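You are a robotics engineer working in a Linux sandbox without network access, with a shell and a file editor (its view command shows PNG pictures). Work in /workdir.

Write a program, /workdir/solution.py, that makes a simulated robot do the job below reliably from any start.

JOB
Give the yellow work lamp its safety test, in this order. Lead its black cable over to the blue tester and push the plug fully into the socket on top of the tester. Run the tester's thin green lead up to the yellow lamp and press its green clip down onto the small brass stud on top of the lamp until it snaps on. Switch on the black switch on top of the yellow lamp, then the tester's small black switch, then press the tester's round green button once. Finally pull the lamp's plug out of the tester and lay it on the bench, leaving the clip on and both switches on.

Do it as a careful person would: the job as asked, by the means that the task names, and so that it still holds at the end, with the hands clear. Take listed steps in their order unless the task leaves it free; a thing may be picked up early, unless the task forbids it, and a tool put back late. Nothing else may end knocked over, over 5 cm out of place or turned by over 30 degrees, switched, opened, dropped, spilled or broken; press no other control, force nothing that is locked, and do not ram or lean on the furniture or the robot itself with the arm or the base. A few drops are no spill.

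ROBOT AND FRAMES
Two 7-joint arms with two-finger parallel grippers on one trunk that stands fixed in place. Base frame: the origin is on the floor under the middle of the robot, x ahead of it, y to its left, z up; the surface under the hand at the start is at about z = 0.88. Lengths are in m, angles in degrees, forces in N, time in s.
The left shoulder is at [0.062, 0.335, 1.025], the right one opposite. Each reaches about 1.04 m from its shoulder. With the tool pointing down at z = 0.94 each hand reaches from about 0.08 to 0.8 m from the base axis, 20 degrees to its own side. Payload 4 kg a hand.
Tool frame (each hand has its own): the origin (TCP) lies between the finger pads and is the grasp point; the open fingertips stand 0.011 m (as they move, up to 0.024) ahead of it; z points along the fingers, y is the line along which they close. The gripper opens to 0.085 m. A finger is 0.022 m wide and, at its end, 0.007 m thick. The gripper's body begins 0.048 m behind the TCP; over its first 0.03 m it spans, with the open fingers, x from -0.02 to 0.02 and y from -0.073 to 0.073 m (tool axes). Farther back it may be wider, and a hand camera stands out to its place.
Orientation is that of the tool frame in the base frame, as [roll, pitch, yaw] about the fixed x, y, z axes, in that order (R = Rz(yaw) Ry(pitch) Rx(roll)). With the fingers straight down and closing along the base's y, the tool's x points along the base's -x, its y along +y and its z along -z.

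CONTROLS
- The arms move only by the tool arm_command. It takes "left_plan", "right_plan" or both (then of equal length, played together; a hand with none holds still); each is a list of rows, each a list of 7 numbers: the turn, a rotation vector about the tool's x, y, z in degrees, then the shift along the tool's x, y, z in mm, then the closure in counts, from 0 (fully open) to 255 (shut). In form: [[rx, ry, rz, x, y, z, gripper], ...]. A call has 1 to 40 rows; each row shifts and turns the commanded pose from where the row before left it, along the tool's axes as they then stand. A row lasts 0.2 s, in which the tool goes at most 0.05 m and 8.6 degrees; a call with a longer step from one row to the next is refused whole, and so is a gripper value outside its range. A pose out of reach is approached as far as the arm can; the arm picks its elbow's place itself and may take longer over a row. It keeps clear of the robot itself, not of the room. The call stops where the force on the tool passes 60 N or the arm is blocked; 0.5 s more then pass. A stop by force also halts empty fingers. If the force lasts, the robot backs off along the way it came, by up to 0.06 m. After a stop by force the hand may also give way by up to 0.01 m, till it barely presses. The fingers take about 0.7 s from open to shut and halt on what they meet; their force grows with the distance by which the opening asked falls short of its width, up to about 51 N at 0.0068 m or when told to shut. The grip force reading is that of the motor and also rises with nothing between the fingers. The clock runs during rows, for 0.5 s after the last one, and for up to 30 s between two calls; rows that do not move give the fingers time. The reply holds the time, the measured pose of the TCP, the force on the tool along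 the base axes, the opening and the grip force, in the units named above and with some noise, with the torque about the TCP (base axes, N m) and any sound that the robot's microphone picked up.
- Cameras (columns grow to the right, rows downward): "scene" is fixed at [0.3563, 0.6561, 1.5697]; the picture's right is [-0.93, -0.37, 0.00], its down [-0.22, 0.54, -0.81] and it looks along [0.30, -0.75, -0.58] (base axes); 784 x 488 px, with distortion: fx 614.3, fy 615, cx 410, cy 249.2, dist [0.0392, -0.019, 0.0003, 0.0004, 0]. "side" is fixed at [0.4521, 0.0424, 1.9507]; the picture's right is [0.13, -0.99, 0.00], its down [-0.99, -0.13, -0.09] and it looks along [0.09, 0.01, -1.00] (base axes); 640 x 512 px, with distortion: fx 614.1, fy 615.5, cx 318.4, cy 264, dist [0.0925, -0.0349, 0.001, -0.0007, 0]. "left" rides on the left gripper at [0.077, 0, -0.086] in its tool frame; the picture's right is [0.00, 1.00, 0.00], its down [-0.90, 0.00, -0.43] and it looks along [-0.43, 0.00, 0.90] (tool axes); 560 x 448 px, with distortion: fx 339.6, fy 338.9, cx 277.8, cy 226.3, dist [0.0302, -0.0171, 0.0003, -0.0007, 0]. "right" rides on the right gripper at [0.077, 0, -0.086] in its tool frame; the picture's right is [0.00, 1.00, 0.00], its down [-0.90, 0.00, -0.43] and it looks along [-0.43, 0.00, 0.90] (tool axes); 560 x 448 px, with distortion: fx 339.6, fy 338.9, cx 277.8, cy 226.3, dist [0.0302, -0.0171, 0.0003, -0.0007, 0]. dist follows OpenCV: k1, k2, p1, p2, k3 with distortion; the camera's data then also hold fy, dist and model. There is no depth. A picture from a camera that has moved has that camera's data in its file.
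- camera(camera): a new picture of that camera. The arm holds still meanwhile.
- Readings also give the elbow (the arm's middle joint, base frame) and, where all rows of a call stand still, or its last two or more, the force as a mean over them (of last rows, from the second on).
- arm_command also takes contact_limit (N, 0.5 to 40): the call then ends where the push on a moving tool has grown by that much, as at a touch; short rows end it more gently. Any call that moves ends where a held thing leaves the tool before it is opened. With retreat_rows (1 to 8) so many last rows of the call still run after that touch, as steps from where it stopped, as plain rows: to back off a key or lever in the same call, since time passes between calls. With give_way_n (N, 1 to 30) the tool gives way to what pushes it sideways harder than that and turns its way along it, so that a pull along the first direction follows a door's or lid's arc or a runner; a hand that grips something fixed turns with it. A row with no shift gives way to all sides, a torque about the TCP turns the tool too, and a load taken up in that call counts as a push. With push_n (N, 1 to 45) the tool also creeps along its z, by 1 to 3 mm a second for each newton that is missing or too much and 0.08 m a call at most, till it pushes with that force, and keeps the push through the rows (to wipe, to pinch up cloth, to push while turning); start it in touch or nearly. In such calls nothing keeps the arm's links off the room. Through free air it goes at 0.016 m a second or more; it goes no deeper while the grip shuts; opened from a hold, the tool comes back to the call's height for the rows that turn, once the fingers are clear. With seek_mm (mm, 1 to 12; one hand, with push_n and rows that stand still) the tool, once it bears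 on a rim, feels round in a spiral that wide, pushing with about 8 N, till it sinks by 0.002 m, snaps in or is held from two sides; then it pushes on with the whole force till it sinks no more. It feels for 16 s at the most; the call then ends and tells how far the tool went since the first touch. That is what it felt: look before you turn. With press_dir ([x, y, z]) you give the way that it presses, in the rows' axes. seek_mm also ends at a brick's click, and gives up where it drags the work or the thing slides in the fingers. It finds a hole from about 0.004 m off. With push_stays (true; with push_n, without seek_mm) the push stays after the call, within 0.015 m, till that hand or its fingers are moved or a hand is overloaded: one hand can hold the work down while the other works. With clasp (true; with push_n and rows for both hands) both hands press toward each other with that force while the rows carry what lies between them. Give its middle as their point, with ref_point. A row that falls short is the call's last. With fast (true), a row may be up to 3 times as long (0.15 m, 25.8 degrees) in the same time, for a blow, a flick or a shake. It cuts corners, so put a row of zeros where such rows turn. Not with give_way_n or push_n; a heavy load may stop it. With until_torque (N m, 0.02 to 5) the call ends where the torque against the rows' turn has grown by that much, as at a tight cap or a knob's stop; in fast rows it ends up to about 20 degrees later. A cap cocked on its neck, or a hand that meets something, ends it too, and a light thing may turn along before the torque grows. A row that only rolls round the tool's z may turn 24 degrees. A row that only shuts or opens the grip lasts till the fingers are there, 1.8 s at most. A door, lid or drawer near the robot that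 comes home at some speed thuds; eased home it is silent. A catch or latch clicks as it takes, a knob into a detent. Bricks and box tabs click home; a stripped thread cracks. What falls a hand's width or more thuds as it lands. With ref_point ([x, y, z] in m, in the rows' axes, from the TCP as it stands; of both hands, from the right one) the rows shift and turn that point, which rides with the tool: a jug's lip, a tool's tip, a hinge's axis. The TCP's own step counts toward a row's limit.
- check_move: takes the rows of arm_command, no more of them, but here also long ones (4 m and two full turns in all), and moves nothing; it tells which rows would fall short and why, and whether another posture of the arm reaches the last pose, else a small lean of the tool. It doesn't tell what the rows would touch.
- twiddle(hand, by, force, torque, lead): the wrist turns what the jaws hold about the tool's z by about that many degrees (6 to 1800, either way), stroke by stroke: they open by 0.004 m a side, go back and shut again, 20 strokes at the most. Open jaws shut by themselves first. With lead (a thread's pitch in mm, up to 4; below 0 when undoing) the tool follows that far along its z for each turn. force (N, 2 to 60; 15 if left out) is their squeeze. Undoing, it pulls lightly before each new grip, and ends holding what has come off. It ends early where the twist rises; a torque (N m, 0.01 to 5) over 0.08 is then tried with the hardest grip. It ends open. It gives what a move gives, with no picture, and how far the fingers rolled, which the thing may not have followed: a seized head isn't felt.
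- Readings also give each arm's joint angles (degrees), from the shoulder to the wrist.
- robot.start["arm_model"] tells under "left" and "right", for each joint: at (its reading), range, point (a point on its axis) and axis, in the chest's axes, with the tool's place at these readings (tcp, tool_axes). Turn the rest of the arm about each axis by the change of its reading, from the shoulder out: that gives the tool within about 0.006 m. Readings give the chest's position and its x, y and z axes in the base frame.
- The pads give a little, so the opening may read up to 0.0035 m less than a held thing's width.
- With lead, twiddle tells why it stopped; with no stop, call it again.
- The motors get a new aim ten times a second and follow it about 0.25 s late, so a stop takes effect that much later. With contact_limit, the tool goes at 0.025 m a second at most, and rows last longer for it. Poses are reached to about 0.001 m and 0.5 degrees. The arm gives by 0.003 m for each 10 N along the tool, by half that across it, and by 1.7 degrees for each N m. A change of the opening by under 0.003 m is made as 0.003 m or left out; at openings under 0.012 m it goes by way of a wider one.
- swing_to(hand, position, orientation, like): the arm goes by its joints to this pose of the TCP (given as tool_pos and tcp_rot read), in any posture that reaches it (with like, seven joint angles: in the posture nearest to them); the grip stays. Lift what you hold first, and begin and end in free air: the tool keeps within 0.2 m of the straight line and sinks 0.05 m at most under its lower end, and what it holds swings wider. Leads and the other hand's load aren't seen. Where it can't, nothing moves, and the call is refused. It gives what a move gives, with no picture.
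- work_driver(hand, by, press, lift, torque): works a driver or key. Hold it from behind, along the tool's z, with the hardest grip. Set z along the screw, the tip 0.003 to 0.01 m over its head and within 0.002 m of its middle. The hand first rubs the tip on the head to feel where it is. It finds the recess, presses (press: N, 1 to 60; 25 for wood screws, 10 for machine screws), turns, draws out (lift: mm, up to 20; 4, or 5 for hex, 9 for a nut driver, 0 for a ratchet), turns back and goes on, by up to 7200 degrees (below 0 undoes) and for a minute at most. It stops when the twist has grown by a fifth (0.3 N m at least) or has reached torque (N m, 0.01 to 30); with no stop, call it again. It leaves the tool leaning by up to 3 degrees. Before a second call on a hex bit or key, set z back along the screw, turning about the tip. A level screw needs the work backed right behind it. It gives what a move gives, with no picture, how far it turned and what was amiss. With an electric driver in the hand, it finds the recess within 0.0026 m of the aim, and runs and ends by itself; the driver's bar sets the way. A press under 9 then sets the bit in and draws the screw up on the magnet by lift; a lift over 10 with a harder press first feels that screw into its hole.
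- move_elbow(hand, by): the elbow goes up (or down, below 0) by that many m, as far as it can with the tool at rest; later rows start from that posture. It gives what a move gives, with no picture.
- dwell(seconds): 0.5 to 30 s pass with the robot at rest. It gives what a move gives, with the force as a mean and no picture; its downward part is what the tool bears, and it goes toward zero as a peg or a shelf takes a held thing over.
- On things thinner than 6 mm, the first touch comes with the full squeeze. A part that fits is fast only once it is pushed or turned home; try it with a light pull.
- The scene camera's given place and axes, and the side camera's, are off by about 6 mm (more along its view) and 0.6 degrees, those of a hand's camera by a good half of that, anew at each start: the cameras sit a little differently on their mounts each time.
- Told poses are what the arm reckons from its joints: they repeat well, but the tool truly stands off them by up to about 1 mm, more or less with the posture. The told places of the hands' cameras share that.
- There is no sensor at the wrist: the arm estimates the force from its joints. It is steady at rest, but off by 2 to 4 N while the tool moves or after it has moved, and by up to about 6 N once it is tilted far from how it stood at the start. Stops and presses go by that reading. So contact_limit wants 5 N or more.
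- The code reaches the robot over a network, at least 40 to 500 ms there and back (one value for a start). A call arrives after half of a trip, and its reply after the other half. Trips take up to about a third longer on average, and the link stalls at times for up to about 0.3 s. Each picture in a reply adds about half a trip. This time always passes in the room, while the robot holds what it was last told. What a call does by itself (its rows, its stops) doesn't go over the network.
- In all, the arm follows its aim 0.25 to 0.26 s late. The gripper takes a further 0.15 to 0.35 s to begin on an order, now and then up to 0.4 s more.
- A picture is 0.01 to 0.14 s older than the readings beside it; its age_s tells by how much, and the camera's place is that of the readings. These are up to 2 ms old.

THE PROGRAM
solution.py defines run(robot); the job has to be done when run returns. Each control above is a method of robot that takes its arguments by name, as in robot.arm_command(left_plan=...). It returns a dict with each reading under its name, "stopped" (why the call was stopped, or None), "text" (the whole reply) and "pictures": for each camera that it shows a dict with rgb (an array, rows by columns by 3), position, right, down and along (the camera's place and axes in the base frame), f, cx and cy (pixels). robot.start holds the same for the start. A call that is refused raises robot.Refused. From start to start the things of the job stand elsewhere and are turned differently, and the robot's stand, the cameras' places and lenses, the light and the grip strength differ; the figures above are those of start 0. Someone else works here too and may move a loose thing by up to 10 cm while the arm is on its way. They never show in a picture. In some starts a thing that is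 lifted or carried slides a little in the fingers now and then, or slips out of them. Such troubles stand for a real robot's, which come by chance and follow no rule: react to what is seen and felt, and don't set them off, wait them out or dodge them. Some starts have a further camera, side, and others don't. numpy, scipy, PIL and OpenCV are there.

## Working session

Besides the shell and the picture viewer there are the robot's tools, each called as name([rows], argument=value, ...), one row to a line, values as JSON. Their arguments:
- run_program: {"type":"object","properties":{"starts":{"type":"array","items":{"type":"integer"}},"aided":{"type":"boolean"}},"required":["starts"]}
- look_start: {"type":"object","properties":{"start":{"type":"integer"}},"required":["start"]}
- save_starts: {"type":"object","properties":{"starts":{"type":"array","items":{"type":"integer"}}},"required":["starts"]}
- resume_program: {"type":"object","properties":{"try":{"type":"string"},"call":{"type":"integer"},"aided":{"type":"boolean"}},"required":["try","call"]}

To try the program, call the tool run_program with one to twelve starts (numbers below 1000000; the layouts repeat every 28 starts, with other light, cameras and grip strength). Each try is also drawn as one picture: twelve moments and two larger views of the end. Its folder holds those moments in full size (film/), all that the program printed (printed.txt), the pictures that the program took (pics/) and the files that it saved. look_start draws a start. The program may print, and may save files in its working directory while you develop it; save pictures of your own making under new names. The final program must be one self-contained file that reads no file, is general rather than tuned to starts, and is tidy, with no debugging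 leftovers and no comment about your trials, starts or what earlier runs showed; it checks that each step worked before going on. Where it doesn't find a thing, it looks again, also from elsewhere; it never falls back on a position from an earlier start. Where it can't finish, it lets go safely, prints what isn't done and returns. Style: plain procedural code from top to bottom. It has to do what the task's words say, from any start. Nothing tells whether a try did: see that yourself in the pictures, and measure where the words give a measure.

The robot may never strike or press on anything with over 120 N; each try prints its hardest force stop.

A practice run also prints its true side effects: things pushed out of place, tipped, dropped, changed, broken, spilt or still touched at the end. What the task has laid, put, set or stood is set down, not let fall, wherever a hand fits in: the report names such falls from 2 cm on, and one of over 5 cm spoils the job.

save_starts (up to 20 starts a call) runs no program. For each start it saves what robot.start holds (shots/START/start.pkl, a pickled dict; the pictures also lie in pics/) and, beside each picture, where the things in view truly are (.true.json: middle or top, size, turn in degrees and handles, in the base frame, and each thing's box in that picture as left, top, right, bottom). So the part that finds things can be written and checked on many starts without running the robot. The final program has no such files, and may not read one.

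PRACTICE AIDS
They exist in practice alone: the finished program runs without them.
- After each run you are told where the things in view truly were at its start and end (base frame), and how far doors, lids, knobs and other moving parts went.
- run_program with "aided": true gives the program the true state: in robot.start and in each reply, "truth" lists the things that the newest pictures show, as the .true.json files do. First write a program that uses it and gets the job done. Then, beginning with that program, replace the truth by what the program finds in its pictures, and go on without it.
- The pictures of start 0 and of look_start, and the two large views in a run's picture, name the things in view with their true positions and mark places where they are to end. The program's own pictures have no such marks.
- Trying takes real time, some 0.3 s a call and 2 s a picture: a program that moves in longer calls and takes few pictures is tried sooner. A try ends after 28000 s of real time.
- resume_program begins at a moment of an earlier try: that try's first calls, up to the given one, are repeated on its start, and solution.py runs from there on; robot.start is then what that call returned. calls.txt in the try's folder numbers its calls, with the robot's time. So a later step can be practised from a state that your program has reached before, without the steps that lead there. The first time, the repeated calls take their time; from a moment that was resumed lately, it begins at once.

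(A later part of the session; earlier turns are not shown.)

```bash
cd /workdir; cat dev/parts/70_carry.py dev/parts/80_steps.py dev/parts/99_run.py
```

```text
# ---------------------------------------------------------------- picking up and carrying

# The opening for coming in, and balls that cover the thing, in its own frame.
JAWS = {"plug": 0.062, "clip": 0.042}
BULK = {"plug": np.array([[0, 0, -0.004, 0.028]]), "clip": np.array([[0, 0, -0.004, 0.013], [0, 0, 0.006, 0.013]])}


def grip_pose(middle, around, lean, depth, width):
    """A tool pose from above a thing, closing along its y turned by around; the fingertips pass middle by depth."""
    rotation = turn(UP, around) @ turn((0, 1, 0), -lean) @ np.diag([1.0, -1.0, -1.0])
    return backed(frame(rotation, middle), tip_reach(width) - depth)


def grips_for(name):
    """Tool poses in the thing's own frame that hold it well, and a cost for each."""
    grips = []
    for lean in range(-70, 71, 10):
        depth = (0.0112 - 0.011 * abs(math.sin(math.radians(lean)))) / math.cos(math.radians(lean))
        cost = ((lean - 15) / 50) ** 2
        if name == "clip":
            grips += [(grip_pose((0, 0, 0.006), around, lean, depth, 0.023), cost) for around in range(0, 360, 20)]
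        else:
            grips += [(grip_pose((0, 0, 0), around, lean, depth, 0.036), cost) for around in (90, 270)]
            if abs(lean) >= 40:
                grips += [(grip_pose((0, 0, 0), around, lean, -0.0075, 0.04), cost + 4) for around in (0, 180)]
    return np.array([grip for grip, _ in grips]), np.array([cost for _, cost in grips])


def load_of(name, hold):
    return np.c_[placed(hold, BULK[name][:, :3]), BULK[name][:, 3]]


def cost_of_working(hand, name, poses, width):
    """A cost for gripping or letting go at these tool poses; off the bench, that goes with a hard push or pull."""
    at_work, drawn_back = (awkwardness(hand, tools, width, None, (name, "other arm"))
                           for tools in (shifted(poses, 0.002 * UP), backed(poses, 0.055)))
    return 0.7 * at_work + 0.5 * drawn_back + effort(hand, poses) * (poses[:, 2, 3] > BENCH_Z + 0.1)


def cost_of_placing(hand, name, poses):
    return cost_of_working(hand, name, poses, JAWS[name] - 0.01)


def cable_in_jaws(poses, width):
    """A cost for the cable that the fingers would meet or catch on their way to these tool poses."""
    jaws = [box(pose, (-0.014, -width / 2 - 0.009, -0.1), (0.014, width / 2 + 0.009, 0.026)) for pose in poses]
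    return np.sqrt([np.sum(box_distance(space, known["cable"]) < 0) for space in jaws])


def plan_carry(name, goals):
    """Hands and grips with which a thing can be taken to one of the goals (each a pose and a cost), the best first."""
    grips, grip_costs = grips_for(name)
    picks, plans = known[name] @ grips, []
    grip_costs += cable_in_jaws(picks, JAWS[name])
    for hand in HANDS:
        costs = grip_costs + cost_of_working(hand, name, picks, JAWS[name])
        for tried_hand, tried in known["tried"]:
            alike = (distance_between(picks, tried) < 0.02) & (turn_between(picks, tried) < 25)
            costs += alike * (2 if tried_hand == hand else 0.5)
        usable = np.argsort(costs)[:min(40, np.isfinite(costs).sum())]
        if len(usable):
            places = np.array([goal @ grips[usable] for goal, _ in goals])
            onward = cost_of_placing(hand, name, places.reshape(-1, 4, 4)).reshape(len(goals), -1)
            onward += np.array([cost for _, cost in goals])[:, None] + (turn_between(places, picks[usable]) / 120) ** 2
            plans += [(total, hand, grip) for total, grip in zip(costs[usable] + onward.min(axis=0), grips[usable]) if np.isfinite(total)]
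    return [plan[1:] for plan in sorted(plans, key=lambda plan: plan[0])]


def best_goal(hand, name, goals):
    """The goal that suits the way in which the hand holds the thing, or None."""
    places = np.array([goal @ inverse(known["hold"]) for goal, _ in goals])
    costs = cost_of_placing(hand, name, places) + [cost for _, cost in goals] + (turn_between(places, aim(hand)) / 120) ** 2
    return goals[np.argmin(costs)][0] if np.isfinite(costs.min()) else None


def holds(hand):
    return known["closure"][hand] == 255 and opening(hand) > 0.012


def let_go(hand, width):
    """Opens the fingers and draws them back."""
    set_fingers(hand, width)
    forget_strain(hand)
    move(hand, backed(aim(hand), 0.02), shifted(backed(aim(hand), 0.045), 0.015 * UP), pace=0.015)


def take_hold(name, goals):
    """Grips the plug or the clip where it was last seen, fit for one of the goals; gives the hand, or None."""
    for hand, grip in plan_carry(name, goals)[:4]:
        want_fingers(hand, JAWS[name])
        if distance_between(aim(other_hand(hand)), known[name]) < 0.35:
            park(other_hand(hand))
        if not travel(hand, backed(known[name] @ grip, 0.055)):
            continue
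        leeway = (0.002, 0.002, 0.001, 1, 1, 2)
        pose, share = fit([take_picture(hand)], SHAPES[name], known[name], leeway, (14, 8, 5, 3, 2))
        goal = pose @ grip
        known["tried"].append((hand, goal))
        if share < 0.35:
            return None
        if move(hand, backed(goal, 0.035), goal, pace=0.005, contact_limit=12) and not off_aim(hand):
            set_fingers(hand, 0)
            if abs(opening(hand) - (0.038 if name == "plug" else 0.0225)) < 0.0045:
                known["hold"] = inverse(grip)
                del known[name]
                return hand
        let_go(hand, JAWS[name])
        return None
    return None


def lift(hand):
    """Lifts what was just gripped back the way the fingers came; tells whether it came along."""
    out = shifted(backed(aim(hand), 0.03), 0.004 * UP)
    return move(hand, out, shifted(out, 0.02 * UP), pace=0.012) and holds(hand)


def check_hold(hand, name, views):
    """Measures how the thing sits in the fingers, from views of this very moment."""
    pose, share = fit(views, SHAPES[name], measured(hand) @ known["hold"], (0.004, 0.004, 0.004, 5, 5, 5), (24, 16, 10, 6, 3, 2))
    if share > 0.3:
        known["hold"] = inverse(measured(hand)) @ pose
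    return share > 0.3


def held_pose(hand):
    return measured(hand) @ known["hold"]


def carry(hand, name, goal):
    """Takes the held thing to a pose, keeping it low; tells whether it is there and still held."""
    def height(route):
        return 3 * max(0, route[:, 2, 3].max() - max(route[-1, 2, 3], aim(hand)[2, 3]))

    return travel(hand, goal @ inverse(known["hold"]), load_of(name, known["hold"]), pace=0.025, extra_cost=height) and holds(hand)


def bench_goals(name):
    """Upright poses on free parts of the bench behind and beside the tester, each with a cost."""
    goals = []
    for x, y in itertools.product((-0.1, 0.0, 0.15, 0.2), (0.11, 0.17, 0.23, 0.29)):
        spot = placed(known["tester"], (x, y, 0.031 if name == "plug" else 0.017))
        room = room_at(spot, obstacles(("bench", name)))
        if room > 0.045:
            cost = 8 * math.hypot(x - 0.16, y - 0.15) + 20 * max(0, 0.08 - room)
            goals += [(frame(turn(UP, yaw), spot), cost + (wrapped(yaw - 135) / 120) ** 2) for yaw in range(0, 360, 45)]
    return goals


def lay_down(hand, name):
    """Sets the held thing down on a free part of the bench, or failing that right below, and lets go of it."""
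    goals = bench_goals(name)
    for _ in range(3):
        goal = best_goal(hand, name, goals) if goals and holds(hand) else None
        if goal is None or carry(hand, name, shifted(goal, 0.02 * UP)):
            break
        goals = [entry for entry in goals if distance_between(entry[0], goal) > 0.01]
    if holds(hand):
        move(hand, shifted(aim(hand), (BENCH_Z + 0.005 - held_pose(hand)[2, 3]) * UP), pace=0.003, contact_limit=6)
    if holds(hand):
        known[name] = held_pose(hand)
    let_go(hand, JAWS[name])


def put_away(hand, name):
    """After a try that failed: lays down what is still held, and looks over the bench anew."""
    lay_down(hand, name)
    survey()


# ---------------------------------------------------------------- the steps of the test

def socket_goals():
    """The plug's two poses in the socket; its cable had better leave toward the wall."""
    return [(known["tester"] @ frame(turn(UP, yaw), PLUG_HOME), cost) for yaw, cost in ((90, 0), (-90, 4))]


def lead_round_lamp(hand, goal):
    """Where the lamp is in the way, takes the plug past it on the side that does not wind the cable round it."""
    lamp = known["lamp"][:3, 3]
    here, there = bearing(held_pose(hand)[:3, 3] - lamp), bearing(goal[:3, 3] - lamp)
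    wound, sweep = wrapped(here - bearing(known["lamp"][:3, 1])), wrapped(there - here)
    if abs(wound + sweep) > 230:
        sweep -= math.copysign(360, sweep)
    if abs(sweep) < 110:
        return True
    halfway = [frame(pose[:3, :3], lamp + reach * level(here + sweep / 2) + rise * UP)
               for pose in between(held_pose(hand), goal, (0, 0.25, 0.5, 0.75, 1))
               for reach in (0.09, 0.11, 0.14) for rise in (0.09, 0.13, 0.17, 0.21, 0.24)]
    tools = np.array(halfway) @ inverse(known["hold"])
    costs = awkwardness(hand, tools, opening(hand), load_of("plug", known["hold"]))
    costs += [5 * pose[2, 3] - 10 * math.dist(pose[:2, 3], lamp[:2]) for pose in halfway]
    return not np.isfinite(costs.min()) or carry(hand, "plug", halfway[np.argmin(costs)])


def above_home(pose):
    return pose[2, 3] - placed(known["tester"], PLUG_HOME)[2]


def seated(pose):
    return min((goal for goal, _ in socket_goals()), key=lambda goal: turn_between(goal, pose))


def push_plug_home(hand):
    """Pushes the held plug down into the socket, feeling for the holes if its pins stand on the face."""
    listen()
    move(hand, shifted(aim(hand), -(above_home(held_pose(hand)) + 0.002) * UP), pace=0.002, contact_limit=8)
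    if above_home(held_pose(hand)) > 0.016:
        press(hand, 15, seek_mm=6)
    if above_home(held_pose(hand)) > 0.016:
        return False
    if press_till_snap(hand, (25, 45)):
        known["plug"] = seated(held_pose(hand))
    else:
        known["plug"] = held_pose(hand)
    let_go(hand, JAWS["plug"] - 0.008)
    return True


def insert_plug(hand):
    """Takes the held plug to the socket, lines it up with the help of the other hand's camera and pushes it in."""
    goal = best_goal(hand, "plug", socket_goals()) if lift(hand) else None
    if goal is None or not lead_round_lamp(hand, goal):
        return False
    for _ in range(2):
        if not carry(hand, "plug", shifted(goal, 0.042 * UP)):
            return False
        closing = measured(hand)[:3, 1]
        side = look_at(other_hand(hand), held_pose(hand)[:3, 3], 0.24, lambda ways: 4 * (1 - np.abs(ways @ closing)))
        check_hold(hand, "plug", [view for view in (take_picture(hand), side) if view])
        settle_at(hand, shifted(goal, 0.024 * UP) @ inverse(known["hold"]))
        if not holds(hand):
            return False
        if push_plug_home(hand):
            return True
        move(hand, shifted(aim(hand), 0.03 * UP), pace=0.01)
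    return False


def plug_in_socket():
    return "plug" in known and distance_between(known["plug"], socket_goals()[0][0]) < 0.017


def look_at_plug():
    """Places the plug anew with both hands' cameras, from where they are, or else looks for it."""
    views = [take_picture(hand) for hand in HANDS]
    pose, share = fit(views, SHAPES["plug"], known["plug"], (0.003, 0.003, 0.006, 4, 4, 4), (16, 10, 6, 3, 2))
    if share < 0.3:
        return find_loose("plug")
    if not heard("snap") or distance_between(pose, known["plug"]) > 0.005:
        known["plug"] = pose
    return True


def hover_over(top, leave_out):
    """Brings shut fingertips over a point; gives the hand and the pose in which they touch it."""
    poses = np.array([backed(tool_pose(top, heading, tilt), tip_reach(0))
                      for heading in range(-90, 91, 15) for tilt in (0, 10, 20)])
    choices = []
    for hand in HANDS:
        costs = awkwardness(hand, poses, 0.0, None, leave_out + ("other arm",)) + angle_between(poses[:, :3, 2], -UP) / 20
        costs += distance_between(poses, aim(hand)) + turn_between(poses, aim(hand)) / 200
        costs += (angle_between(poses[:, :3, 0], (1, 0, 0)) / 90) ** 2
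        choices += [(cost, hand, pose) for cost, pose in zip(costs, poses) if np.isfinite(cost)]
    for _, hand, pose in sorted(choices, key=lambda choice: choice[0])[:4]:
        park(other_hand(hand))
        want_fingers(hand, 0)
        if travel(hand, shifted(pose, 0.05 * UP)):
            return hand, pose
    return None, None


def press_on_plug():
    """Presses a plug that stands in the socket down with the fingertips."""
    hand, touch = hover_over(placed(known["plug"], PLUG_HALF * UP), ("plug", "socket"))
    if hand:
        move(hand, shifted(touch, 0.01 * UP), pace=0.015)
        move(hand, shifted(touch, -0.02 * UP), pace=0.003, contact_limit=10)
        if press_till_snap(hand, (25, 45)):
            known["plug"] = seated(known["plug"])
        move(hand, shifted(aim(hand), 0.07 * UP), pace=0.02)


def plug_in():
    for _ in range(7):
        if plug_in_socket():
            press_on_plug()
        elif not find_loose("plug"):
            return False
        elif not plug_in_socket():
            hand = take_hold("plug", socket_goals())
            if hand and not insert_plug(hand):
                put_away(hand, "plug")
        if plug_in_socket() and not look_at_plug():
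            return False
        if plug_in_socket() and (heard("snap") or above_home(known["plug"]) < 0.0008):
            return True
    return False


def stud_goals():
    """The clip's poses on the stud; its lead had better leave toward the tester and clear of the switch."""
    home = placed(known["lamp"], CLIP_HOME)
    to_tester, to_switch = bearing(placed(known["tester"], LEAD_START) - home), bearing(-known["lamp"][:3, 0])
    return [(frame(turn(UP, lead + 90), home), (wrapped(lead - to_tester) / 100) ** 2 + 2 * (abs(wrapped(lead - to_switch)) < 50))
            for lead in range(0, 360, 20)]


def snap_clip(hand):
    """Takes the held clip to the stud and presses till it snaps."""
    for _ in range(2):
        view = holds(hand) and check_lamp(hand, load_of("clip", known["hold"]))
        goal = best_goal(hand, "clip", stud_goals()) if view and holds(hand) else None
        if goal is None or not carry(hand, "clip", shifted(goal, 0.02 * UP)):
            return False
        check_hold(hand, "clip", [take_picture(hand)])
        settle_at(hand, shifted(goal, 0.008 * UP) @ inverse(known["hold"]))
        listen()
        move(hand, shifted(aim(hand), -0.02 * UP), pace=0.002, contact_limit=6)
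        touches = holds(hand) and abs(held_pose(hand)[2, 3] - goal[2, 3]) < 0.011
        if touches and not press_till_snap(hand, (18, 30)):
            press(hand, 20, seek_mm=4)
            press_till_snap(hand, (45,))
        if heard("snap"):
            known["clip"] = goal
            let_go(hand, JAWS["clip"] - 0.004)
            return True
        move(hand, shifted(aim(hand), 0.03 * UP), pace=0.01)
    return False


def clip_is_on(view):
    pose, share = fit([view], SHAPES["clip"], known["clip"], (0.002, 0.002, 0.002, 2, 2, 20), (12, 8, 5, 3, 2))
    return share > 0.3 and distance_between(pose, known["clip"]) < 0.005


def clip_on():
    for _ in range(5):
        if not find_loose("clip"):
            return False
        if heard("snap") and np.linalg.norm(known["clip"][:3, 3] - placed(known["lamp"], CLIP_HOME)) < 0.006:
            known["clip is on"] = True
            return True
        hand = take_hold("clip", stud_goals())
        if hand is None:
            continue
        if not (lift(hand) and snap_clip(hand)):
            put_away(hand, "clip")
        elif clip_is_on(take_picture(hand)):
            known["clip is on"] = True
            return True
    return False


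def pivot_of(name):
    """The frame at a switch's pivot: the lever turns about x, and toward y for on."""
    if name == "lamp":
        return known["lamp"] @ frame(position=LAMP_PIVOT)
    return known["tester"] @ frame(turn(UP, -90), TESTER_PIVOT)


def switch_strokes():
    """Ways to grip a lever and turn it over, as tool poses in its pivot's frame, and a cost for each."""
    corners = [(x, y, tip_reach(0.02)) for x in (-0.011, 0.011) for y in (-0.019, 0.019)]
    leans = np.array([frame(turn((1, 0, 0), lean)) for lean in (30, 15, 0, -15)])
    strokes, costs = [], []
    for around, lean in itertools.product(range(0, 360, 15), range(-70, 71, 10)):
        for height in np.arange(0.012, 0.0211, 0.001):
            stroke = leans @ grip_pose((0, 0, height), around, lean, 0.007, 0.01)
            if min(placed(pose, corners)[:, 2].min() for pose in stroke) > 0.001:
                strokes.append([backed(stroke[0], 0.04), *stroke, backed(stroke[-1], 0.04)])
                costs.append(100 * height + abs(math.sin(math.radians(2 * around))) / 2)
                break
    return np.array(strokes), np.array(costs)


def turn_lever(hand, name, stroke):
    """Grips the lever and turns it about its pivot, which neither pushes nor tips what it sits on."""
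    want_fingers(hand, 0.022)
    if not travel(hand, pivot_of(name) @ stroke[0]):
        return False
    if name == "lamp":
        pose, share = fit([take_picture(hand)], SHAPES["lamp"], known["lamp"], (0.002, 0.002, 0.0002, 0.1, 0.1, 1))
        if share < 0.3:
            return False
        known["lamp"] = pose
    poses = pivot_of(name) @ stroke
    if not np.isfinite(trace(hand, [poses[1:]], 0.022, None, (f"{name} switch", "lamp head", "tester"))[0]):
        return False
    listen()
    if move(hand, poses[1], pace=0.005, contact_limit=8):
        set_fingers(hand, 0)
        if 0.005 < opening(hand) < 0.02:
            move(hand, *poses[2:5], pace=0.015)
        set_fingers(hand, 0.022)
    forget_strain(hand)
    move(hand, backed(aim(hand), 0.04), pace=0.015)
    return switch_is_on(take_picture(hand), pivot_of(name)) or heard("click")


def switch_on(name):
    strokes, stroke_costs = switch_strokes()
    tried = {hand: np.zeros(len(strokes)) for hand in HANDS}
    for attempt in range(5):
        if attempt and name == "lamp":
            view = check_lamp(nearer_hand(known["lamp"][:3, 3]))
            known["clip"] = frame(known["clip"][:3, :3], placed(known["lamp"], CLIP_HOME))
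            if view and switch_is_on(view, pivot_of(name)):
                return True
        poses = pivot_of(name) @ strokes
        costs = {}
        for hand in HANDS:
            cost = awkwardness(hand, poses.reshape(-1, 4, 4), 0.022, None, (f"{name} switch", "lamp head" if name == "lamp" else "tester", "other arm"))
            costs[hand] = cost.reshape(len(poses), -1).mean(axis=1) + stroke_costs + tried[hand]
            costs[hand] += distance_between(poses[:, 0], aim(hand)) + turn_between(poses[:, 0], aim(hand)) / 200
        hand = min(HANDS, key=lambda hand: costs[hand].min())
        best = np.argmin(costs[hand])
        if not np.isfinite(costs[hand][best]):
            return False
        park(other_hand(hand))
        if turn_lever(hand, name, strokes[best]):
            return True
        tried[hand] += 2 * (turn_between(strokes[:, 1], strokes[best, 1]) < 25)
    return False


def display(hand):
    """What the tester's display shows, as a unit vector of grey values."""
    view, steps = take_picture(hand), np.linspace(-1, 1, 60)
    points = placed(known["tester"], DISPLAY + grid(0.016 * steps, 0.045 * steps, 0.0))
    grey = sample(cv2.GaussianBlur(view["rgb"][..., 1], (0, 0), 1.5), project(view, points)).ravel()
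    return unit(grey - grey.mean())


def run_test():
    """Presses the button once and waits till the display changes again, at the test's end."""
    hand, touch = hover_over(placed(known["tester"], BUTTON), ("button", "tester"))
    if hand is None:
        return False
    ready = display(hand)
    for limit in (12, 25, 40):
        listen()
        move(hand, shifted(touch, 0.01 * UP), pace=0.015)
        move(hand, shifted(touch, -0.02 * UP), pace=0.003, contact_limit=limit)
        move(hand, shifted(touch, 0.05 * UP), pace=0.02)
        running = display(hand)
        if heard("click") or running @ ready < 0.8:
            for _ in range(6):
                call("dwell", seconds=2)
                if display(hand) @ running < 0.8:
                    break
            return True
    return False


def pull_plug(hand):
    """Pulls the gripped plug straight up; tells whether it came out and is still held."""
    move(hand, shifted(aim(hand), 0.055 * UP), pace=0.005)
    forget_strain(hand)
    return holds(hand) and above_home(held_pose(hand)) > 0.03


def plug_on_bench():
    return known["plug"][2, 3] < BENCH_Z + 0.037


def unplug():
    known["cable"] = np.zeros((0, 3))
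    for _ in range(6):
        in_socket = plug_in_socket()
        hand = take_hold("plug", bench_goals("plug"))
        if hand and (pull_plug(hand) if in_socket else lift(hand)):
            check_hold(hand, "plug", [take_picture(hand)])
            lay_down(hand, "plug")
        elif hand:
            known["plug"] = held_pose(hand)
            let_go(hand, JAWS["plug"])
        if not find_loose("plug"):
            return False
        if plug_on_bench():
            return True
    return False


def get_ready():
    for hand in HANDS:
        if measured(hand)[2, 3] < 1.2:
            move(hand, shifted(measured(hand), 0.07 * UP))
        swing_to_rest(hand)
    for shift in (0.0, 0.05, -0.05):
        survey(shift)
        if "lamp" in known and find_tester():
            return True
    return False


def run(robot):
    start = robot.start
    known.clear()
    known.update({"robot": robot, "reading": start, "model": start["arm_model"], "chest": np.array(start["chest position"]),
                  "fixed cameras": [camera for camera in start["pictures"] if camera not in HANDS],
                  "random": np.random.default_rng(0), "closure": dict.fromkeys(HANDS, 0), "mount error": {}, "gain": {}, "sounds": [], "tried": [], "clip is on": False})
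    known["aim"] = {hand: measured(hand) for hand in HANDS}
    steps = [("find the tester and the lamp", get_ready),
             ("plug the lamp into the tester", plug_in),
             ("snap the clip onto the stud", clip_on),
             ("switch the lamp on", lambda: switch_on("lamp")),
             ("switch the tester on", lambda: switch_on("tester")),
             ("press the test button", run_test),
             ("unplug the lamp and lay the plug on the bench", unplug)]
    while steps and steps[0][1]():
        print("Done:", steps.pop(0)[0])
    for hand in HANDS:
        park(hand)
    for words, _ in steps:
        print("Not done:", words)
```

```bash
cd /workdir; cat dev/parts/50_camera.py dev/parts/55_vision.py; cat dev/trace.py; cat dev/off.py; cat dev/ed.py; cat dev/build.sh; cat dev/model0.py | head -c 600; echo; cat dev/x_pull.py
```

```text
# ---------------------------------------------------------------- cameras

def take_picture(camera):
    """A new view: the picture, the camera's corrected pose and, for a hand camera, the hand's state."""
    view = dict(call("camera", camera=camera)["pictures"][camera], camera=camera)
    view["told"] = frame(unit([view["right"], view["down"], view["along"]]).T, view["position"])
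    view["pose"] = view["told"] @ known["mount error"].get(camera, np.eye(4))
    view["screens"] = [screen for hand in HANDS for screen in finger_boxes(measured(hand), opening(hand))]
    if camera in HANDS:
        view["tool"] = measured(camera)
    if camera not in known["gain"]:
        balance(view)
    return view


def project(view, points):
    local = (np.asarray(points, float) - view["pose"][:3, 3]) @ view["pose"][:3, :3]
    depth = np.maximum(local[..., 2], 1e-3)
    x, y = np.clip(local[..., 0] / depth, -1.5, 1.5), np.clip(local[..., 1] / depth, -1.5, 1.5)
    k1, k2, p1, p2, k3 = view.get("dist", np.zeros(5))
    square = x * x + y * y
    scale = 1 + square * (k1 + square * (k2 + square * k3))
    return np.stack([view["f"] * (x * scale + 2 * p1 * x * y + p2 * (square + 2 * x * x)) + view["cx"],
                     view.get("fy", view["f"]) * (y * scale + p1 * (square + 2 * y * y) + 2 * p2 * x * y) + view["cy"]], -1)


def camera_rays(view, pixels):
    """Directions of these pixels in the camera's own axes."""
    lens = np.array([[view["f"], 0, view["cx"]], [0, view.get("fy", view["f"]), view["cy"]], [0, 0, 1]])
    flat = cv2.undistortPoints(np.asarray(pixels, float).reshape(-1, 1, 2), lens, np.array(view.get("dist", np.zeros(5))))
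    return unit(np.c_[flat[:, 0], np.ones(len(flat))])


def on_plane(pose, rays, height):
    """Where rays from a camera pose meet a level plane."""
    rays = rays @ pose[:3, :3].T
    return pose[:3, 3] + rays * ((height - pose[2, 3]) / rays[:, 2])[:, None]


def sample(image, pixels):
    """Image values at a grid or list of pixel positions; zero outside the picture."""
    grid = np.asarray(pixels, np.float32).reshape(len(pixels), -1, 2)
    return cv2.remap(np.asarray(image, np.float32), grid[..., 0], grid[..., 1], cv2.INTER_LINEAR)


def viewing_pose(target, distance, heading, tilt, roll=0.0):
    """The tool pose from which the hand camera has target in clear view, just beyond the fingertips."""
    pose = tool_pose(target, heading, tilt, roll)
    return shifted(pose, -pose[:3, :3] @ (CAMERA_PLACE + distance * CAMERA_SIGHT))


def calibrate(hand, views):
    """Finds how the hand camera sits on its mount, from the grain of the bench as seen from several poses."""
    finder = cv2.SIFT_create(1500, contrastThreshold=0.008)
    features = []
    for view in views:
        spots, looks = finder.detectAndCompute(cv2.cvtColor(view["rgb"], cv2.COLOR_RGB2GRAY), None)
        features.append((camera_rays(view, [spot.pt for spot in spots]), looks))
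    pairs = []
    for first, second in itertools.combinations(range(len(views)), 2):
        matches = cv2.BFMatcher(crossCheck=True).match(features[first][1], features[second][1])
        rays = features[first][0][[m.queryIdx for m in matches]], features[second][0][[m.trainIdx for m in matches]]
        gap = on_plane(views[first]["told"], rays[0], BENCH_Z) - on_plane(views[second]["told"], rays[1], BENCH_Z)
        close = np.linalg.norm(gap, axis=1) < 0.02
        pairs.append((views[first]["told"], rays[0][close], views[second]["told"], rays[1][close]))

    def misfit(guess):
        error, height = small_move(guess[:6]), BENCH_Z + guess[6]
        gaps = [(on_plane(one @ error, rays, height) - on_plane(two @ error, others, height))[:, :2].ravel()
                for one, rays, two, others in pairs]
        return np.concatenate(gaps + [guess * [0.1, 0.1, 0.1, 0.05, 0.05, 0.05, 0.2]])

    guess = np.zeros(7)
    for scale in (0.004, 0.0015, 0.0005):
        guess = least_squares(misfit, guess, loss="cauchy", f_scale=scale, x_scale=0.001).x
    known["mount error"][hand] = small_move(guess[:6])
    for view in views:
        view["pose"] = view["told"] @ known["mount error"][hand]


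# ---------------------------------------------------------------- finding shapes in pictures

def tone(view, colour):
    """How much each pixel has this colour, with 0.5 as the borderline; the bench serves as the white balance."""
    if colour not in view:
        red, green, blue = np.moveaxis(view["rgb"] * known["gain"][view["camera"]], -1, 0)
        most, least = np.maximum.reduce([red, green, blue]), np.minimum.reduce([red, green, blue])
        excess = {"black": lambda: (128 - 2 * most + least) / 110,
                  "yellow": lambda: ((np.minimum(red, green) - blue) / (green + 20) - 0.41) / 0.35,
                  "green": lambda: ((green - np.maximum(red, blue)) / (green + 20) - 0.13) / 0.42,
                  "blue": lambda: ((blue - red) / (blue + 20) - 0.25) / 0.45,
                  "red": lambda: ((red - np.maximum(green, blue)) / (red + 20) - 0.42) / 0.2}
        view[colour] = np.clip(0.5 + excess[colour](), -1.0, 1.1).astype(np.float32)
    return view[colour]


def in_picture(view, pixels, border=2):
    height, width = view["rgb"].shape[:2]
    return ((pixels > border) & (pixels < np.array([width, height]) - 1 - border)).all(axis=-1)


def grid(xs, ys, height):
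    return np.stack(np.broadcast_arrays(xs[:, None], ys[None], height), axis=-1)


def balance(view):
    """Sets a camera's colour gains from a view that is mostly bench."""
    pixels = project(view, grid(np.arange(0.4, 0.86, 0.01), np.arange(-0.4, 0.45, 0.01), BENCH_Z))
    colours = sample(view["rgb"], pixels)[in_picture(view, pixels)]
    wood = colours[(colours[:, 0] > np.maximum(colours[:, 1], 90)) & (colours[:, 1] > 0.9 * colours[:, 2])]
    gain = np.array([205, 170, 145]) / np.median(wood, axis=0) if len(wood) > 50 else np.full(3, 1.15)
    known["gain"][view["camera"]] = gain.astype(np.float32)


def finger_boxes(tool, width):
    tip, half = tip_reach(width), width / 2
    return [box(tool @ frame(turn(UP, side)), low, high) for side in (0, 180) for low, high in (
        ((-0.0125, half - 0.0012, tip - 0.04), (0.0125, half + 0.009, tip + 0.0015)),
        ((-0.02, half - 0.001, -0.06), (0.02, half + 0.035, tip - 0.034)))]


def hidden(origin, points, boxes):
    """Which points cannot be seen from origin for these boxes."""
    covered = np.zeros(np.shape(points)[:-1], bool)
    for to_box, half in boxes:
        start = placed(to_box, origin)
        step = placed(to_box, points) - start + 1e-12
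        low, high = (-half - start) / step, (half - start) / step
        enter, leave = np.minimum(low, high).max(axis=-1), np.maximum(low, high).min(axis=-1)
        covered |= (enter < leave) & (enter < 1) & (leave > 0)
    return covered


def likely_places(views, colour, heights, size, count=1, solids=()):
    """Level poses where a patch of this colour and size (length, width) stands out in most views, the best first.

    It is not sought within the solids, which are boxes, nor expected in views where they hide it.
    """
    cell = min(0.005, size[1] / 6)
    xs, ys = np.arange(0.27, 1.02, cell), np.arange(-0.55, 0.66, cell)
    rim = np.arange(-size[0] / 2 - 0.025, size[0] / 2 + 0.025, cell)
    rim = grid(rim - rim.mean(), rim - rim.mean(), 0.0)
    found = []
    for height in heights:
        points, shown, seen = grid(xs, ys, height), 0.0, 0.0
        free = room_at(points, solids) > size[1] / 4 if solids else True
        for view in views:
            pixels = project(view, points)
            visible = in_picture(view, pixels) & free
            if "tool" in view:
                visible &= (pixels[..., 1] < view["cy"] + 55) | (np.abs(pixels[..., 0] - view["cx"]) < 100)
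            visible[visible] = ~hidden(view["pose"][:3, 3], points[visible], solids)
            shown = shown + visible * np.clip(2 * sample(tone(view, colour), pixels) - 0.5, 0, 1)
            seen = seen + visible
        share = (shown / np.maximum(seen, min(2.3, len(views)))).astype(np.float32) ** 2
        for yaw in range(0, 180, 10) if size[0] > size[1] else [0]:
            beyond = (np.abs(rim @ turn(UP, yaw))[..., :2] - np.array(size) / 2).max(axis=-1)
            inner, outer = beyond < -0.002, (beyond > 0.008) & (beyond < 0.022)
            score = cv2.filter2D(share, -1, inner / inner.sum() - outer / outer.sum())
            for _ in range(count):
                best = np.unravel_index(np.argmax(score), score.shape)
                found.append((score[best], frame(turn(UP, yaw), points[best])))
                score[np.linalg.norm(points - points[best], axis=-1) < 0.04] = 0
    places = []
    for score, pose in sorted(found, key=lambda entry: -entry[0]):
        if score > 0.12 and all(np.linalg.norm(pose[:2, 3] - other[:2, 3]) > 0.03 for other in places):
            places.append(pose)
    return places[:count]


def rounded_box(half, radius, middle=(0, 0, 0)):
    round_off = unit([step for step in itertools.product(range(4), repeat=3) if sum(step) == 3])
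    return np.vstack([(np.array(half) - radius + radius * round_off) * signs
                      for signs in itertools.product((-1, 1), repeat=3)]) + middle


def rod(axis, *rings):
    """Corners of a turned body: each ring is its middle and its radius."""
    across = unit(np.cross(axis, [0.6, 0.48, 0.64]))
    spokes = np.array([turn(axis, degrees) @ across for degrees in range(0, 360, 15)])
    return np.vstack([middle + radius * spokes for middle, radius in rings])


def outline(view, parts, pose, spacing):
    """Points on the visible silhouette of a thing made of convex parts (in its own frame), and their normals."""
    hulls = []
    for part in parts:
        flat = project(view, placed(pose, part))
        order = cv2.convexHull(flat.astype(np.float32), returnPoints=False)[:, 0]
        order = np.r_[order, order[0]]
        hulls.append((part[order], flat[order], unit(np.diff(flat[order], axis=0))[:, ::-1] * [1, -1]))
    points, normals = [], []
    for hull in hulls:
        corners, flat, outward = hull
        run_up = np.r_[0, np.cumsum(np.linalg.norm(np.diff(flat, axis=0), axis=1))]
        at = np.arange(0, run_up[-1] - 1e-6, max(spacing, run_up[-1] / 250))
        spots = np.stack([np.interp(at, run_up, column) for column in corners.T], axis=-1)
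        pixels = project(view, placed(pose, spots))
        free = in_picture(view, pixels, 5)
        for other in hulls:
            if other is not hull:
                free &= ((pixels[:, None] - other[1][:-1]) * other[2]).sum(axis=-1).max(axis=1) > 1.5
        points.append(spots[free])
        normals.append(outward[np.searchsorted(run_up, at, "right") - 1][free])
    points, normals = np.vstack(points), np.vstack(normals)
    visible = ~hidden(view["pose"][:3, 3], placed(pose, points), view["screens"])
    return points[visible], normals[visible]


def edges_near(view, colour, pixels, normals, reach):
    """How far out along each normal the colour ends (px), and whether it ends within reach at all."""
    steps = np.arange(-reach - 2, reach + 2.1, 0.5)
    profile = sample(tone(view, colour), pixels[:, None] + steps[:, None] * normals[:, None])
    fall = profile[:, :-6] - profile[:, 6:]
    proper = (profile[:, :-6] > 0.25) & (profile[:, 6:] < 0.5) & (fall > 0.25)
    merit = (proper * fall / (1 + (steps[3:-3] / reach) ** 2))[:, 1:-1]
    rows, best = np.arange(len(pixels)), np.argmax(merit, axis=1) + 1
    before, peak, after = fall[rows, best - 1], fall[rows, best], fall[rows, best + 1]
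    fine = np.clip(0.5 * (after - before) / np.maximum(2 * peak - before - after, 1e-3), -1.5, 1.5)
    return steps[best + 3] + 0.5 * fine, merit.max(axis=1) > 0


def fit(views, shape, pose, leeway, reaches=(12, 8, 5, 3, 2)):
    """Moves a shape till its silhouette lies on the edges of its colour; gives the pose and the share that does.

    leeway is how far the pose may be off, as a shift (m) and a turn (degrees) in the shape's own axes.
    """
    colour, parts, floor = shape
    scale, first, guess, share = np.array(leeway) * np.r_[np.ones(3), np.radians(np.ones(3))], pose, np.zeros(6), 0.0
    for reach in reaches:
        slopes, gaps, total = [], [], 0
        nudged = np.array([first @ small_move(scale * (guess + step)) for step in 1e-3 * np.eye(6)])
        for view in views:
            points, normals = outline(view, parts, pose, 2.0)
            points, normals = points[points[:, 2] > floor], normals[points[:, 2] > floor]
            if len(points):
                pixels = project(view, placed(pose, points))
                gap, found = edges_near(view, colour, pixels, normals, reach)
                moved = project(view, points @ nudged[:, :3, :3].transpose(0, 2, 1) + nudged[:, None, :3, 3])
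                slopes.append((1e3 * (moved - pixels) * normals).sum(axis=-1).T[found])
                gaps.append(gap[found])
                total += len(points)
        if sum(map(len, gaps)) < 15:
            return pose, 0.0
        slopes, gaps, change = np.vstack(slopes), np.concatenate(gaps), np.zeros(6)
        for _ in range(4):
            weighted = slopes.T * 0.3 / (1 + ((gaps - slopes @ change) / (0.35 * reach)) ** 2)
            change = np.linalg.solve(weighted @ slopes + np.eye(6), weighted @ gaps - guess)
        guess = guess + change
        pose = first @ small_move(scale * guess)
        share = np.exp(-0.5 * ((gaps - slopes @ change) / 1.1) ** 2).sum() / max(total, 40)
    return pose, share


# ---- development tracing
import pickle, time as _time, builtins, traceback
_LINES = []
def _log(*a): _LINES.append(" ".join(map(str, a)))
def print(*a): _log(*a); builtins.print(*a)
LOG = {"views": [], "depth": 0}
def _short(x):
    if isinstance(x, np.ndarray) and x.shape == (4, 4):
        return f"[{np.round(x[:3, 3] * 1000, 1).tolist()} {np.round(Rotation.from_matrix(x[:3, :3]).as_euler('xyz', degrees=True), 1).tolist()}]"
    if isinstance(x, np.ndarray): return str(np.round(x, 3).tolist()) if x.size < 7 else f"arr{x.shape}"
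    if isinstance(x, dict): return f"v{x.get('id')}" if 'rgb' in x else 'dict'
    if isinstance(x, (list, tuple)): return "(" + ",".join(_short(y) for y in x[:3]) + (f"..{len(x)})" if len(x) > 3 else ")")
    if isinstance(x, float): return f"{x:.3f}"
    return 'fn' if callable(x) else str(x)
def _say(*a): _log(f"{known['reading']['time_s']:6.1f}", "  " * LOG["depth"], *a)
def _wrap(name, enter=True):
    f = globals()[name]
    def g(*a, **k):
        if enter: _say(name, *[_short(x) for x in a]); LOG["depth"] += 1
        t = _time.process_time()
        try: r = f(*a, **k)
        finally:
            if enter: LOG["depth"] -= 1
        if not (name == 'fit' and LOG.get('quiet')):
            _say(name, *([] if enter else [_short(x) for x in a if not (isinstance(x, tuple) and len(x) in (3, 6))][:3]), "->", _short(r), *([f"cpu {_time.process_time() - t:.1f}"] if _time.process_time() - t > 0.5 else []))
        return r
    globals()[name] = g
_pose_in = pose_in
def pose_in(*a):
    LOG['quiet'] = True
    try: return _pose_in(*a)
    finally: LOG['quiet'] = False
for _n in "survey find_tester find_lamp find_loose check_lamp take_hold lay_down insert_plug push_plug_home snap_clip turn_lever lead_round_lamp switch_on run_test press_on_plug put_away unplug".split(): _wrap(_n)
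for _n in "fit pose_in likely_places plan_carry best_goal switch_is_on clip_is_on stud_evidence cable_near travel".split(): _wrap(_n, False)
_move = move
def move(hand, *poses, **k):
    q = joints(hand)[None]; a = arm_chain(hand, q)[0][0]
    if len(poses) == 3 and 'contact_limit' not in k:
        for p in poses:
            for g in between(a, p, np.arange(1, 16) / 15): q = step_joints(hand, q, g[None], 3)
            a = p
    r = _move(hand, *poses, **k)
    if len(poses) == 3 and 'contact_limit' not in k:
        e = np.linalg.norm(arm_chain(hand, q)[1][0, 3] - arm_chain(hand, joints(hand)[None])[1][0, 3])
        if e > 0.03: _say('ELBOW OFF', round(e, 3), 'predicted', np.round(q[0]).astype(int).tolist())
    return r
_display = display
def display(hand):
    d = _display(hand); _say('display', round(float(d @ LOG.get('d', d)), 2)); LOG['d'] = d; return d
class _Spy:
    def __init__(self, robot): self.r = robot; self.Refused = robot.Refused; self.start = robot.start; self.n = 0
    def __getattr__(self, name):
        def call(**k):
            self.n += 1
            r = getattr(self.r, name)(**k)
            if name == 'camera':
                LOG['truth'] = r.get('truth', []); return r
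            hs = [h for h in HANDS if h + '_plan' in k or k.get('hand') == h] or ['left']; h = hs[0]
            extra = [l[:60] for l in r['text'].split('\n') if l and not l.startswith(('left_', 'right_', 'left joints', 'right joints', 'chest', 'time_s', 'stops so'))]
            _log(f"{r['time_s']:6.1f}", "  " * LOG["depth"], f"#{self.n}", name[:5], ''.join(x[0].upper() for x in hs), len(k.get(h + '_plan', [])), {a: b for a, b in k.items() if a in ('push_n', 'seek_mm', 'contact_limit')} or '',
                  np.round(np.array(r[h + '_tool_pos']) * 1000, 1).tolist(), r[h + '_tcp_rot'], 'q', np.round(r[h + '_joint angles']).astype(int).tolist(), 'F', r[h + '_wrist_force'], 'w', r[h + '_width'], extra or '')
            return r
        return call
_take_picture = take_picture
def take_picture(camera):
    v = _take_picture(camera); v['id'] = known['robot'].n; v['truth'] = LOG.get('truth'); LOG['views'].append(v)
    ts = [f"{t['name'].split()[-1]} {t['centre']} y{t.get('yaw')} t{t.get('tilt')}" for t in v['truth'] or [] if t['name'] in ('yellow task lamp plug', 'green earth clip', 'yellow task lamp')]
    _say(f"#{v['id']} pic", camera, *(ts if LOG['depth'] != 1 or 'tester' in known else []))
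    return v
_run = run
def run(robot):
    try: _run(_Spy(robot))
    finally:
        open('trace.txt', 'w').write("\n".join(_LINES) + "\n")
        keep = lambda v: {k: x for k, x in v.items() if k not in ('black', 'yellow', 'green', 'blue', 'red', 'rgb')}
        pickle.dump({'views': [keep(v) for v in LOG['views']], 'known': {k: x for k, x in known.items() if k not in ('robot', 'survey', 'reading')}}, open('views.pkl', 'wb'))
import sys,os,pickle; sys.path.insert(0,'/workdir/dev')
import numpy as np
from rv import load_run, rgb
src=''.join(open('/workdir/dev/parts/'+f).read() for f in sorted(os.listdir('/workdir/dev/parts')) if f.endswith('.py')); exec(src)
def use_run(d):
    V,K=load_run(d); known.clear(); known.update(K)
    known['reading']={}
    for h in HANDS:
        known['aim'][h]=rest_pose(h); known['reading'][f'{h}_joint angles']=elbow_up(h,rest_pose(h)[None])[0]
    known['tried']=[]
    return V
def short(x): return f"[{np.round(x[:3, 3] * 1000, 1).tolist()} {np.round(Rotation.from_matrix(x[:3, :3]).as_euler('xyz', degrees=True), 1).tolist()}]"
def why(hand,pose,width,leave=()):
    q=elbow_up(hand,pose[None]); tool,p,_=arm_chain(hand,q); c,r=arm_balls(tool,p,width)
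    best=min(((box_distance(b,c)[0]-r).min(),n,int((box_distance(b,c)[0]-r).argmin())) for n,b in named_boxes().items() if n not in leave)
    return f"wrist {np.linalg.norm(pose[:3,3]-WRIST_TO_TCP*pose[:3,2]-shoulder(hand)):.3f} q {np.round(q[0]).astype(int).tolist()} room {best[0]:.3f} {best[1]} ball {best[2]}"
import re,sys
def sub(f,a,b,n=1):
    p=f'/workdir/dev/parts/{f}.py' if '/' not in f else f; s=open(p).read()
    assert s.count(a)>=1,(f,a[:60]); assert n==0 or s.count(a)==n,(f,a[:60],s.count(a))
    open(p,'w').write(s.replace(a,b))
def func(f,name,new):
    p=f'/workdir/dev/parts/{f}.py'; s=open(p).read()
    m=re.search(rf'^def {name}\(.*?(?=^\S|\Z)',s[:],re.S|re.M) 
    start=m.start(); m2=re.compile(r'^\S',re.M).search(s,s.index('\n',start)+1)
    end=m2.start() if m2 else len(s)
    tail='\n\n' if m2 else ''
    open(p,'w').write(s[:start]+(new.strip('\n')+'\n'+tail if new.strip() else '')+s[end:])
#!/bin/bash
cd /workdir
cat dev/parts/*.py "$@" > solution.py
python3 -m py_compile solution.py && wc -l solution.py

MODEL = {'left': {'at': [25.83, 2.58, -1.81, 60.09, 0.08, 117.27, 152.43], 'range': [[-175.0, 175.0], [-126.0, 126.0], [-175.0, 175.0], [2.0, 145.0], [-175.0, 175.0], [-117.0, 117.0], [-175.0, 175.0]], 'point': [[0.06, 0.33, -0.1284], [0.0623, 0.3348, 0.0], [0.0736, 0.3364, 0.2102], [0.0792, 0.3267, 0.4203], [0.2403, 0.2352, 0.516], [0.3237, 0.1915, 0.5647], [0.3237, 0.1912, 0.3972]], 'axis': [[0.0, 0.0, -1.0], [0.4357, 0.9001, 0.0], [0.0405, -0.0196, 0.999], [0.464, 0.8859, -0.0014], [0.7873, -0.4116, 0.4591], [0.4634, 0.8862, -0.0001], [0.0008, -0.0006, -1.0]], 'slides': [False, False, Fals

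def begin(robot):
    start = robot.start
    known.clear()
    known.update({"robot": robot, "reading": start, "model": MODEL, "chest": np.array(start["chest position"]),
                  "fixed cameras": ["scene"],
                  "random": np.random.default_rng(0), "closure": dict.fromkeys(HANDS, 0), "mount error": {}, "gain": {}, "sounds": [], "tried": [], "clip is on": False})
    known["aim"] = {hand: measured(hand) for hand in HANDS}
def note(s, h):
    r = known['reading']
    print(s, r['time_s'], r[h + '_tool_pos'], r[h + '_tcp_rot'], np.round(r[h + '_joint angles'], 1).tolist(), 'F', r[h + '_wrist_force'], 'T', r[h + '_ft_torque'], 'w', r[h + '_width'], r['stopped'], known['sounds'])
def ramp(h, n, step=0.002):
    a = aim(h)
    for k in range(n):
        ok = send(h, [np.r_[0, 0, 0, 1000 * step * aim(h)[2, :3]]] + [np.zeros(6)] * 3); note(f'pull {k + 1}', h)
        if not ok or heard('pop'): print(known['reading']['text']); return
        known['aim'][h] = shifted(aim(h), step * UP)
    move(h, a, pace=0.004); note('back', h)
def run(robot):
    begin(robot); h = 'right'; known['closure'][h] = 255
    note('start', h)
    ramp(h, 8, 0.003)
    for by in (-0.015, -0.02, -0.03):
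        if heard('pop'): return
        call('move_elbow', hand=h, by=by); note('elbow', h); known['aim'][h] = measured(h)
        ramp(h, 8, 0.003)
```

```bash
cd /workdir; cat /tmp/st2.py; echo ------; cat /tmp/t5.py; echo -----; cat dev/lg.sh; ls runs; ls runs/013_start8
```

```text
exec(open('/tmp/st.py').read().split("if __name__")[0])
LIM=np.array([35,35,35,35,8,8,8.])
def maxpull(hand,q):
    g,J=loads(hand,q); f=(LIM-np.sign(J)*g)/np.maximum(np.abs(J),1e-6); return f.min(axis=1), f.argmin(axis=1)+1
def swivel(hand,q,goal,deg):
    out=[]
    q=q.copy()
    for k in range(abs(deg)):
        for _ in range(2):
            tool,p,a=arm_chain(hand,q[None]); Jm=jacobian(tool,p,a)[0]
            n=np.linalg.svd(Jm)[2][-1]
            ax=unit(p[0,5]-p[0,1]); r=p[0,3]-p[0,1]; r-=ax*(r@ax)
            v=sum(n[j]*np.cross(a[0,j],p[0,3]-p[0,j]) for j in range(3))
            rate=v@np.cross(ax,r)/(r@r)
            q=q+n*np.sign(deg)*0.5/rate
            q=step_joints(hand,q[None],goal[None],2)[0]
    return q
for X in (0.65,0.6,0.55):
  for lean in (10,20,30,40):
    goal=frame(turn(UP,90),(X,-0.195,0.989))@grip_pose((0,0,0),270,lean,(0.0112 - 0.011 * abs(math.sin(math.radians(lean)))) / math.cos(math.radians(lean)),0.036)
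    q0=elbow_up('right',goal[None])[0]; e0=arm_chain('right',q0[None])[1][0,3]
    s=f'X {X} lean {lean} '
    for d in (-45,-30,-15,0,15,30,45):
        q=swivel('right',q0,goal,d); f,j=maxpull('right',q); e=arm_chain('right',q[None])[1][0,3]
        s+=f'| {d}: {f[0]:.0f}N j{j[0]} dz{(e-e0)[2]*1000:.0f} '
        if X==0.65 and lean==30: print(d,np.round(q),np.round(e,3))
    print(s)
------
exec(open('/workdir/dev/off.py').read())
for s in (15,20):
    V=use_run(f'/workdir/runs/013_start{s}'); print(s, short(known['plug']))
    grips,gc=grips_for('plug'); picks=known['plug']@grips
    for h in HANDS:
        c=cost_of_working(h,'plug',picks,JAWS['plug'])
        on=[cost_of_placing(h,'plug',g@grips) for g,_ in socket_goals()]
        for i in range(len(grips)):
            if np.isfinite(c[i]): print(h,short(grips[i]),round(c[i],1),[round(o[i],1) for o in on])
    for i in range(len(grips)):
        if picks[i][2,2]<-0.5 and i%2==0 or abs(grips[i][1,1])>0.9 and picks[i][2,2]<-0.5: print('  ',short(picks[i]),why('left',picks[i],0.062,('plug',)))
-----
#!/bin/bash
# lg.sh rundir from to : compact log between two times
d=$1; f=$d/trace.txt; [ -f $f ] || f=$d/printed.txt
awk -v a=${2:-0} -v b=${3:-9999} '($1+0>=a && $1+0<=b) || /^(Done|Not|Trace)/' $f | grep -v "travel .*-> True\|likely_places\|stud_contrast" | sed -e 's/  */ /g; s/, /,/g; s/lamp \[[^]]*\] y[-0-9.]* t0 //; s/stopped in row/STOP/; s/: the force on the tool.*//; s/(([^)]*),([^)]*)\(,([^)]*)\)*\(\.\.[0-9]*\)*)/G/; s/\.0\([],]\)/\1/g' | cut -c1-${W:-190}
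003_start0
004_start0
005_start17
006_start17
007_start17
008_start0
009_start0
010_start0
011_start17
012_start0
012_start1
012_start15
012_start23
013_start1
013_start13
013_start15
013_start18
013_start19
013_start20
013_start21
013_start23
013_start26
013_start27
013_start3
013_start8
014_start1
015_start1
calls.txt
film
film.png
pics
printed.txt
solution.py
trace.txt
views.pkl
```

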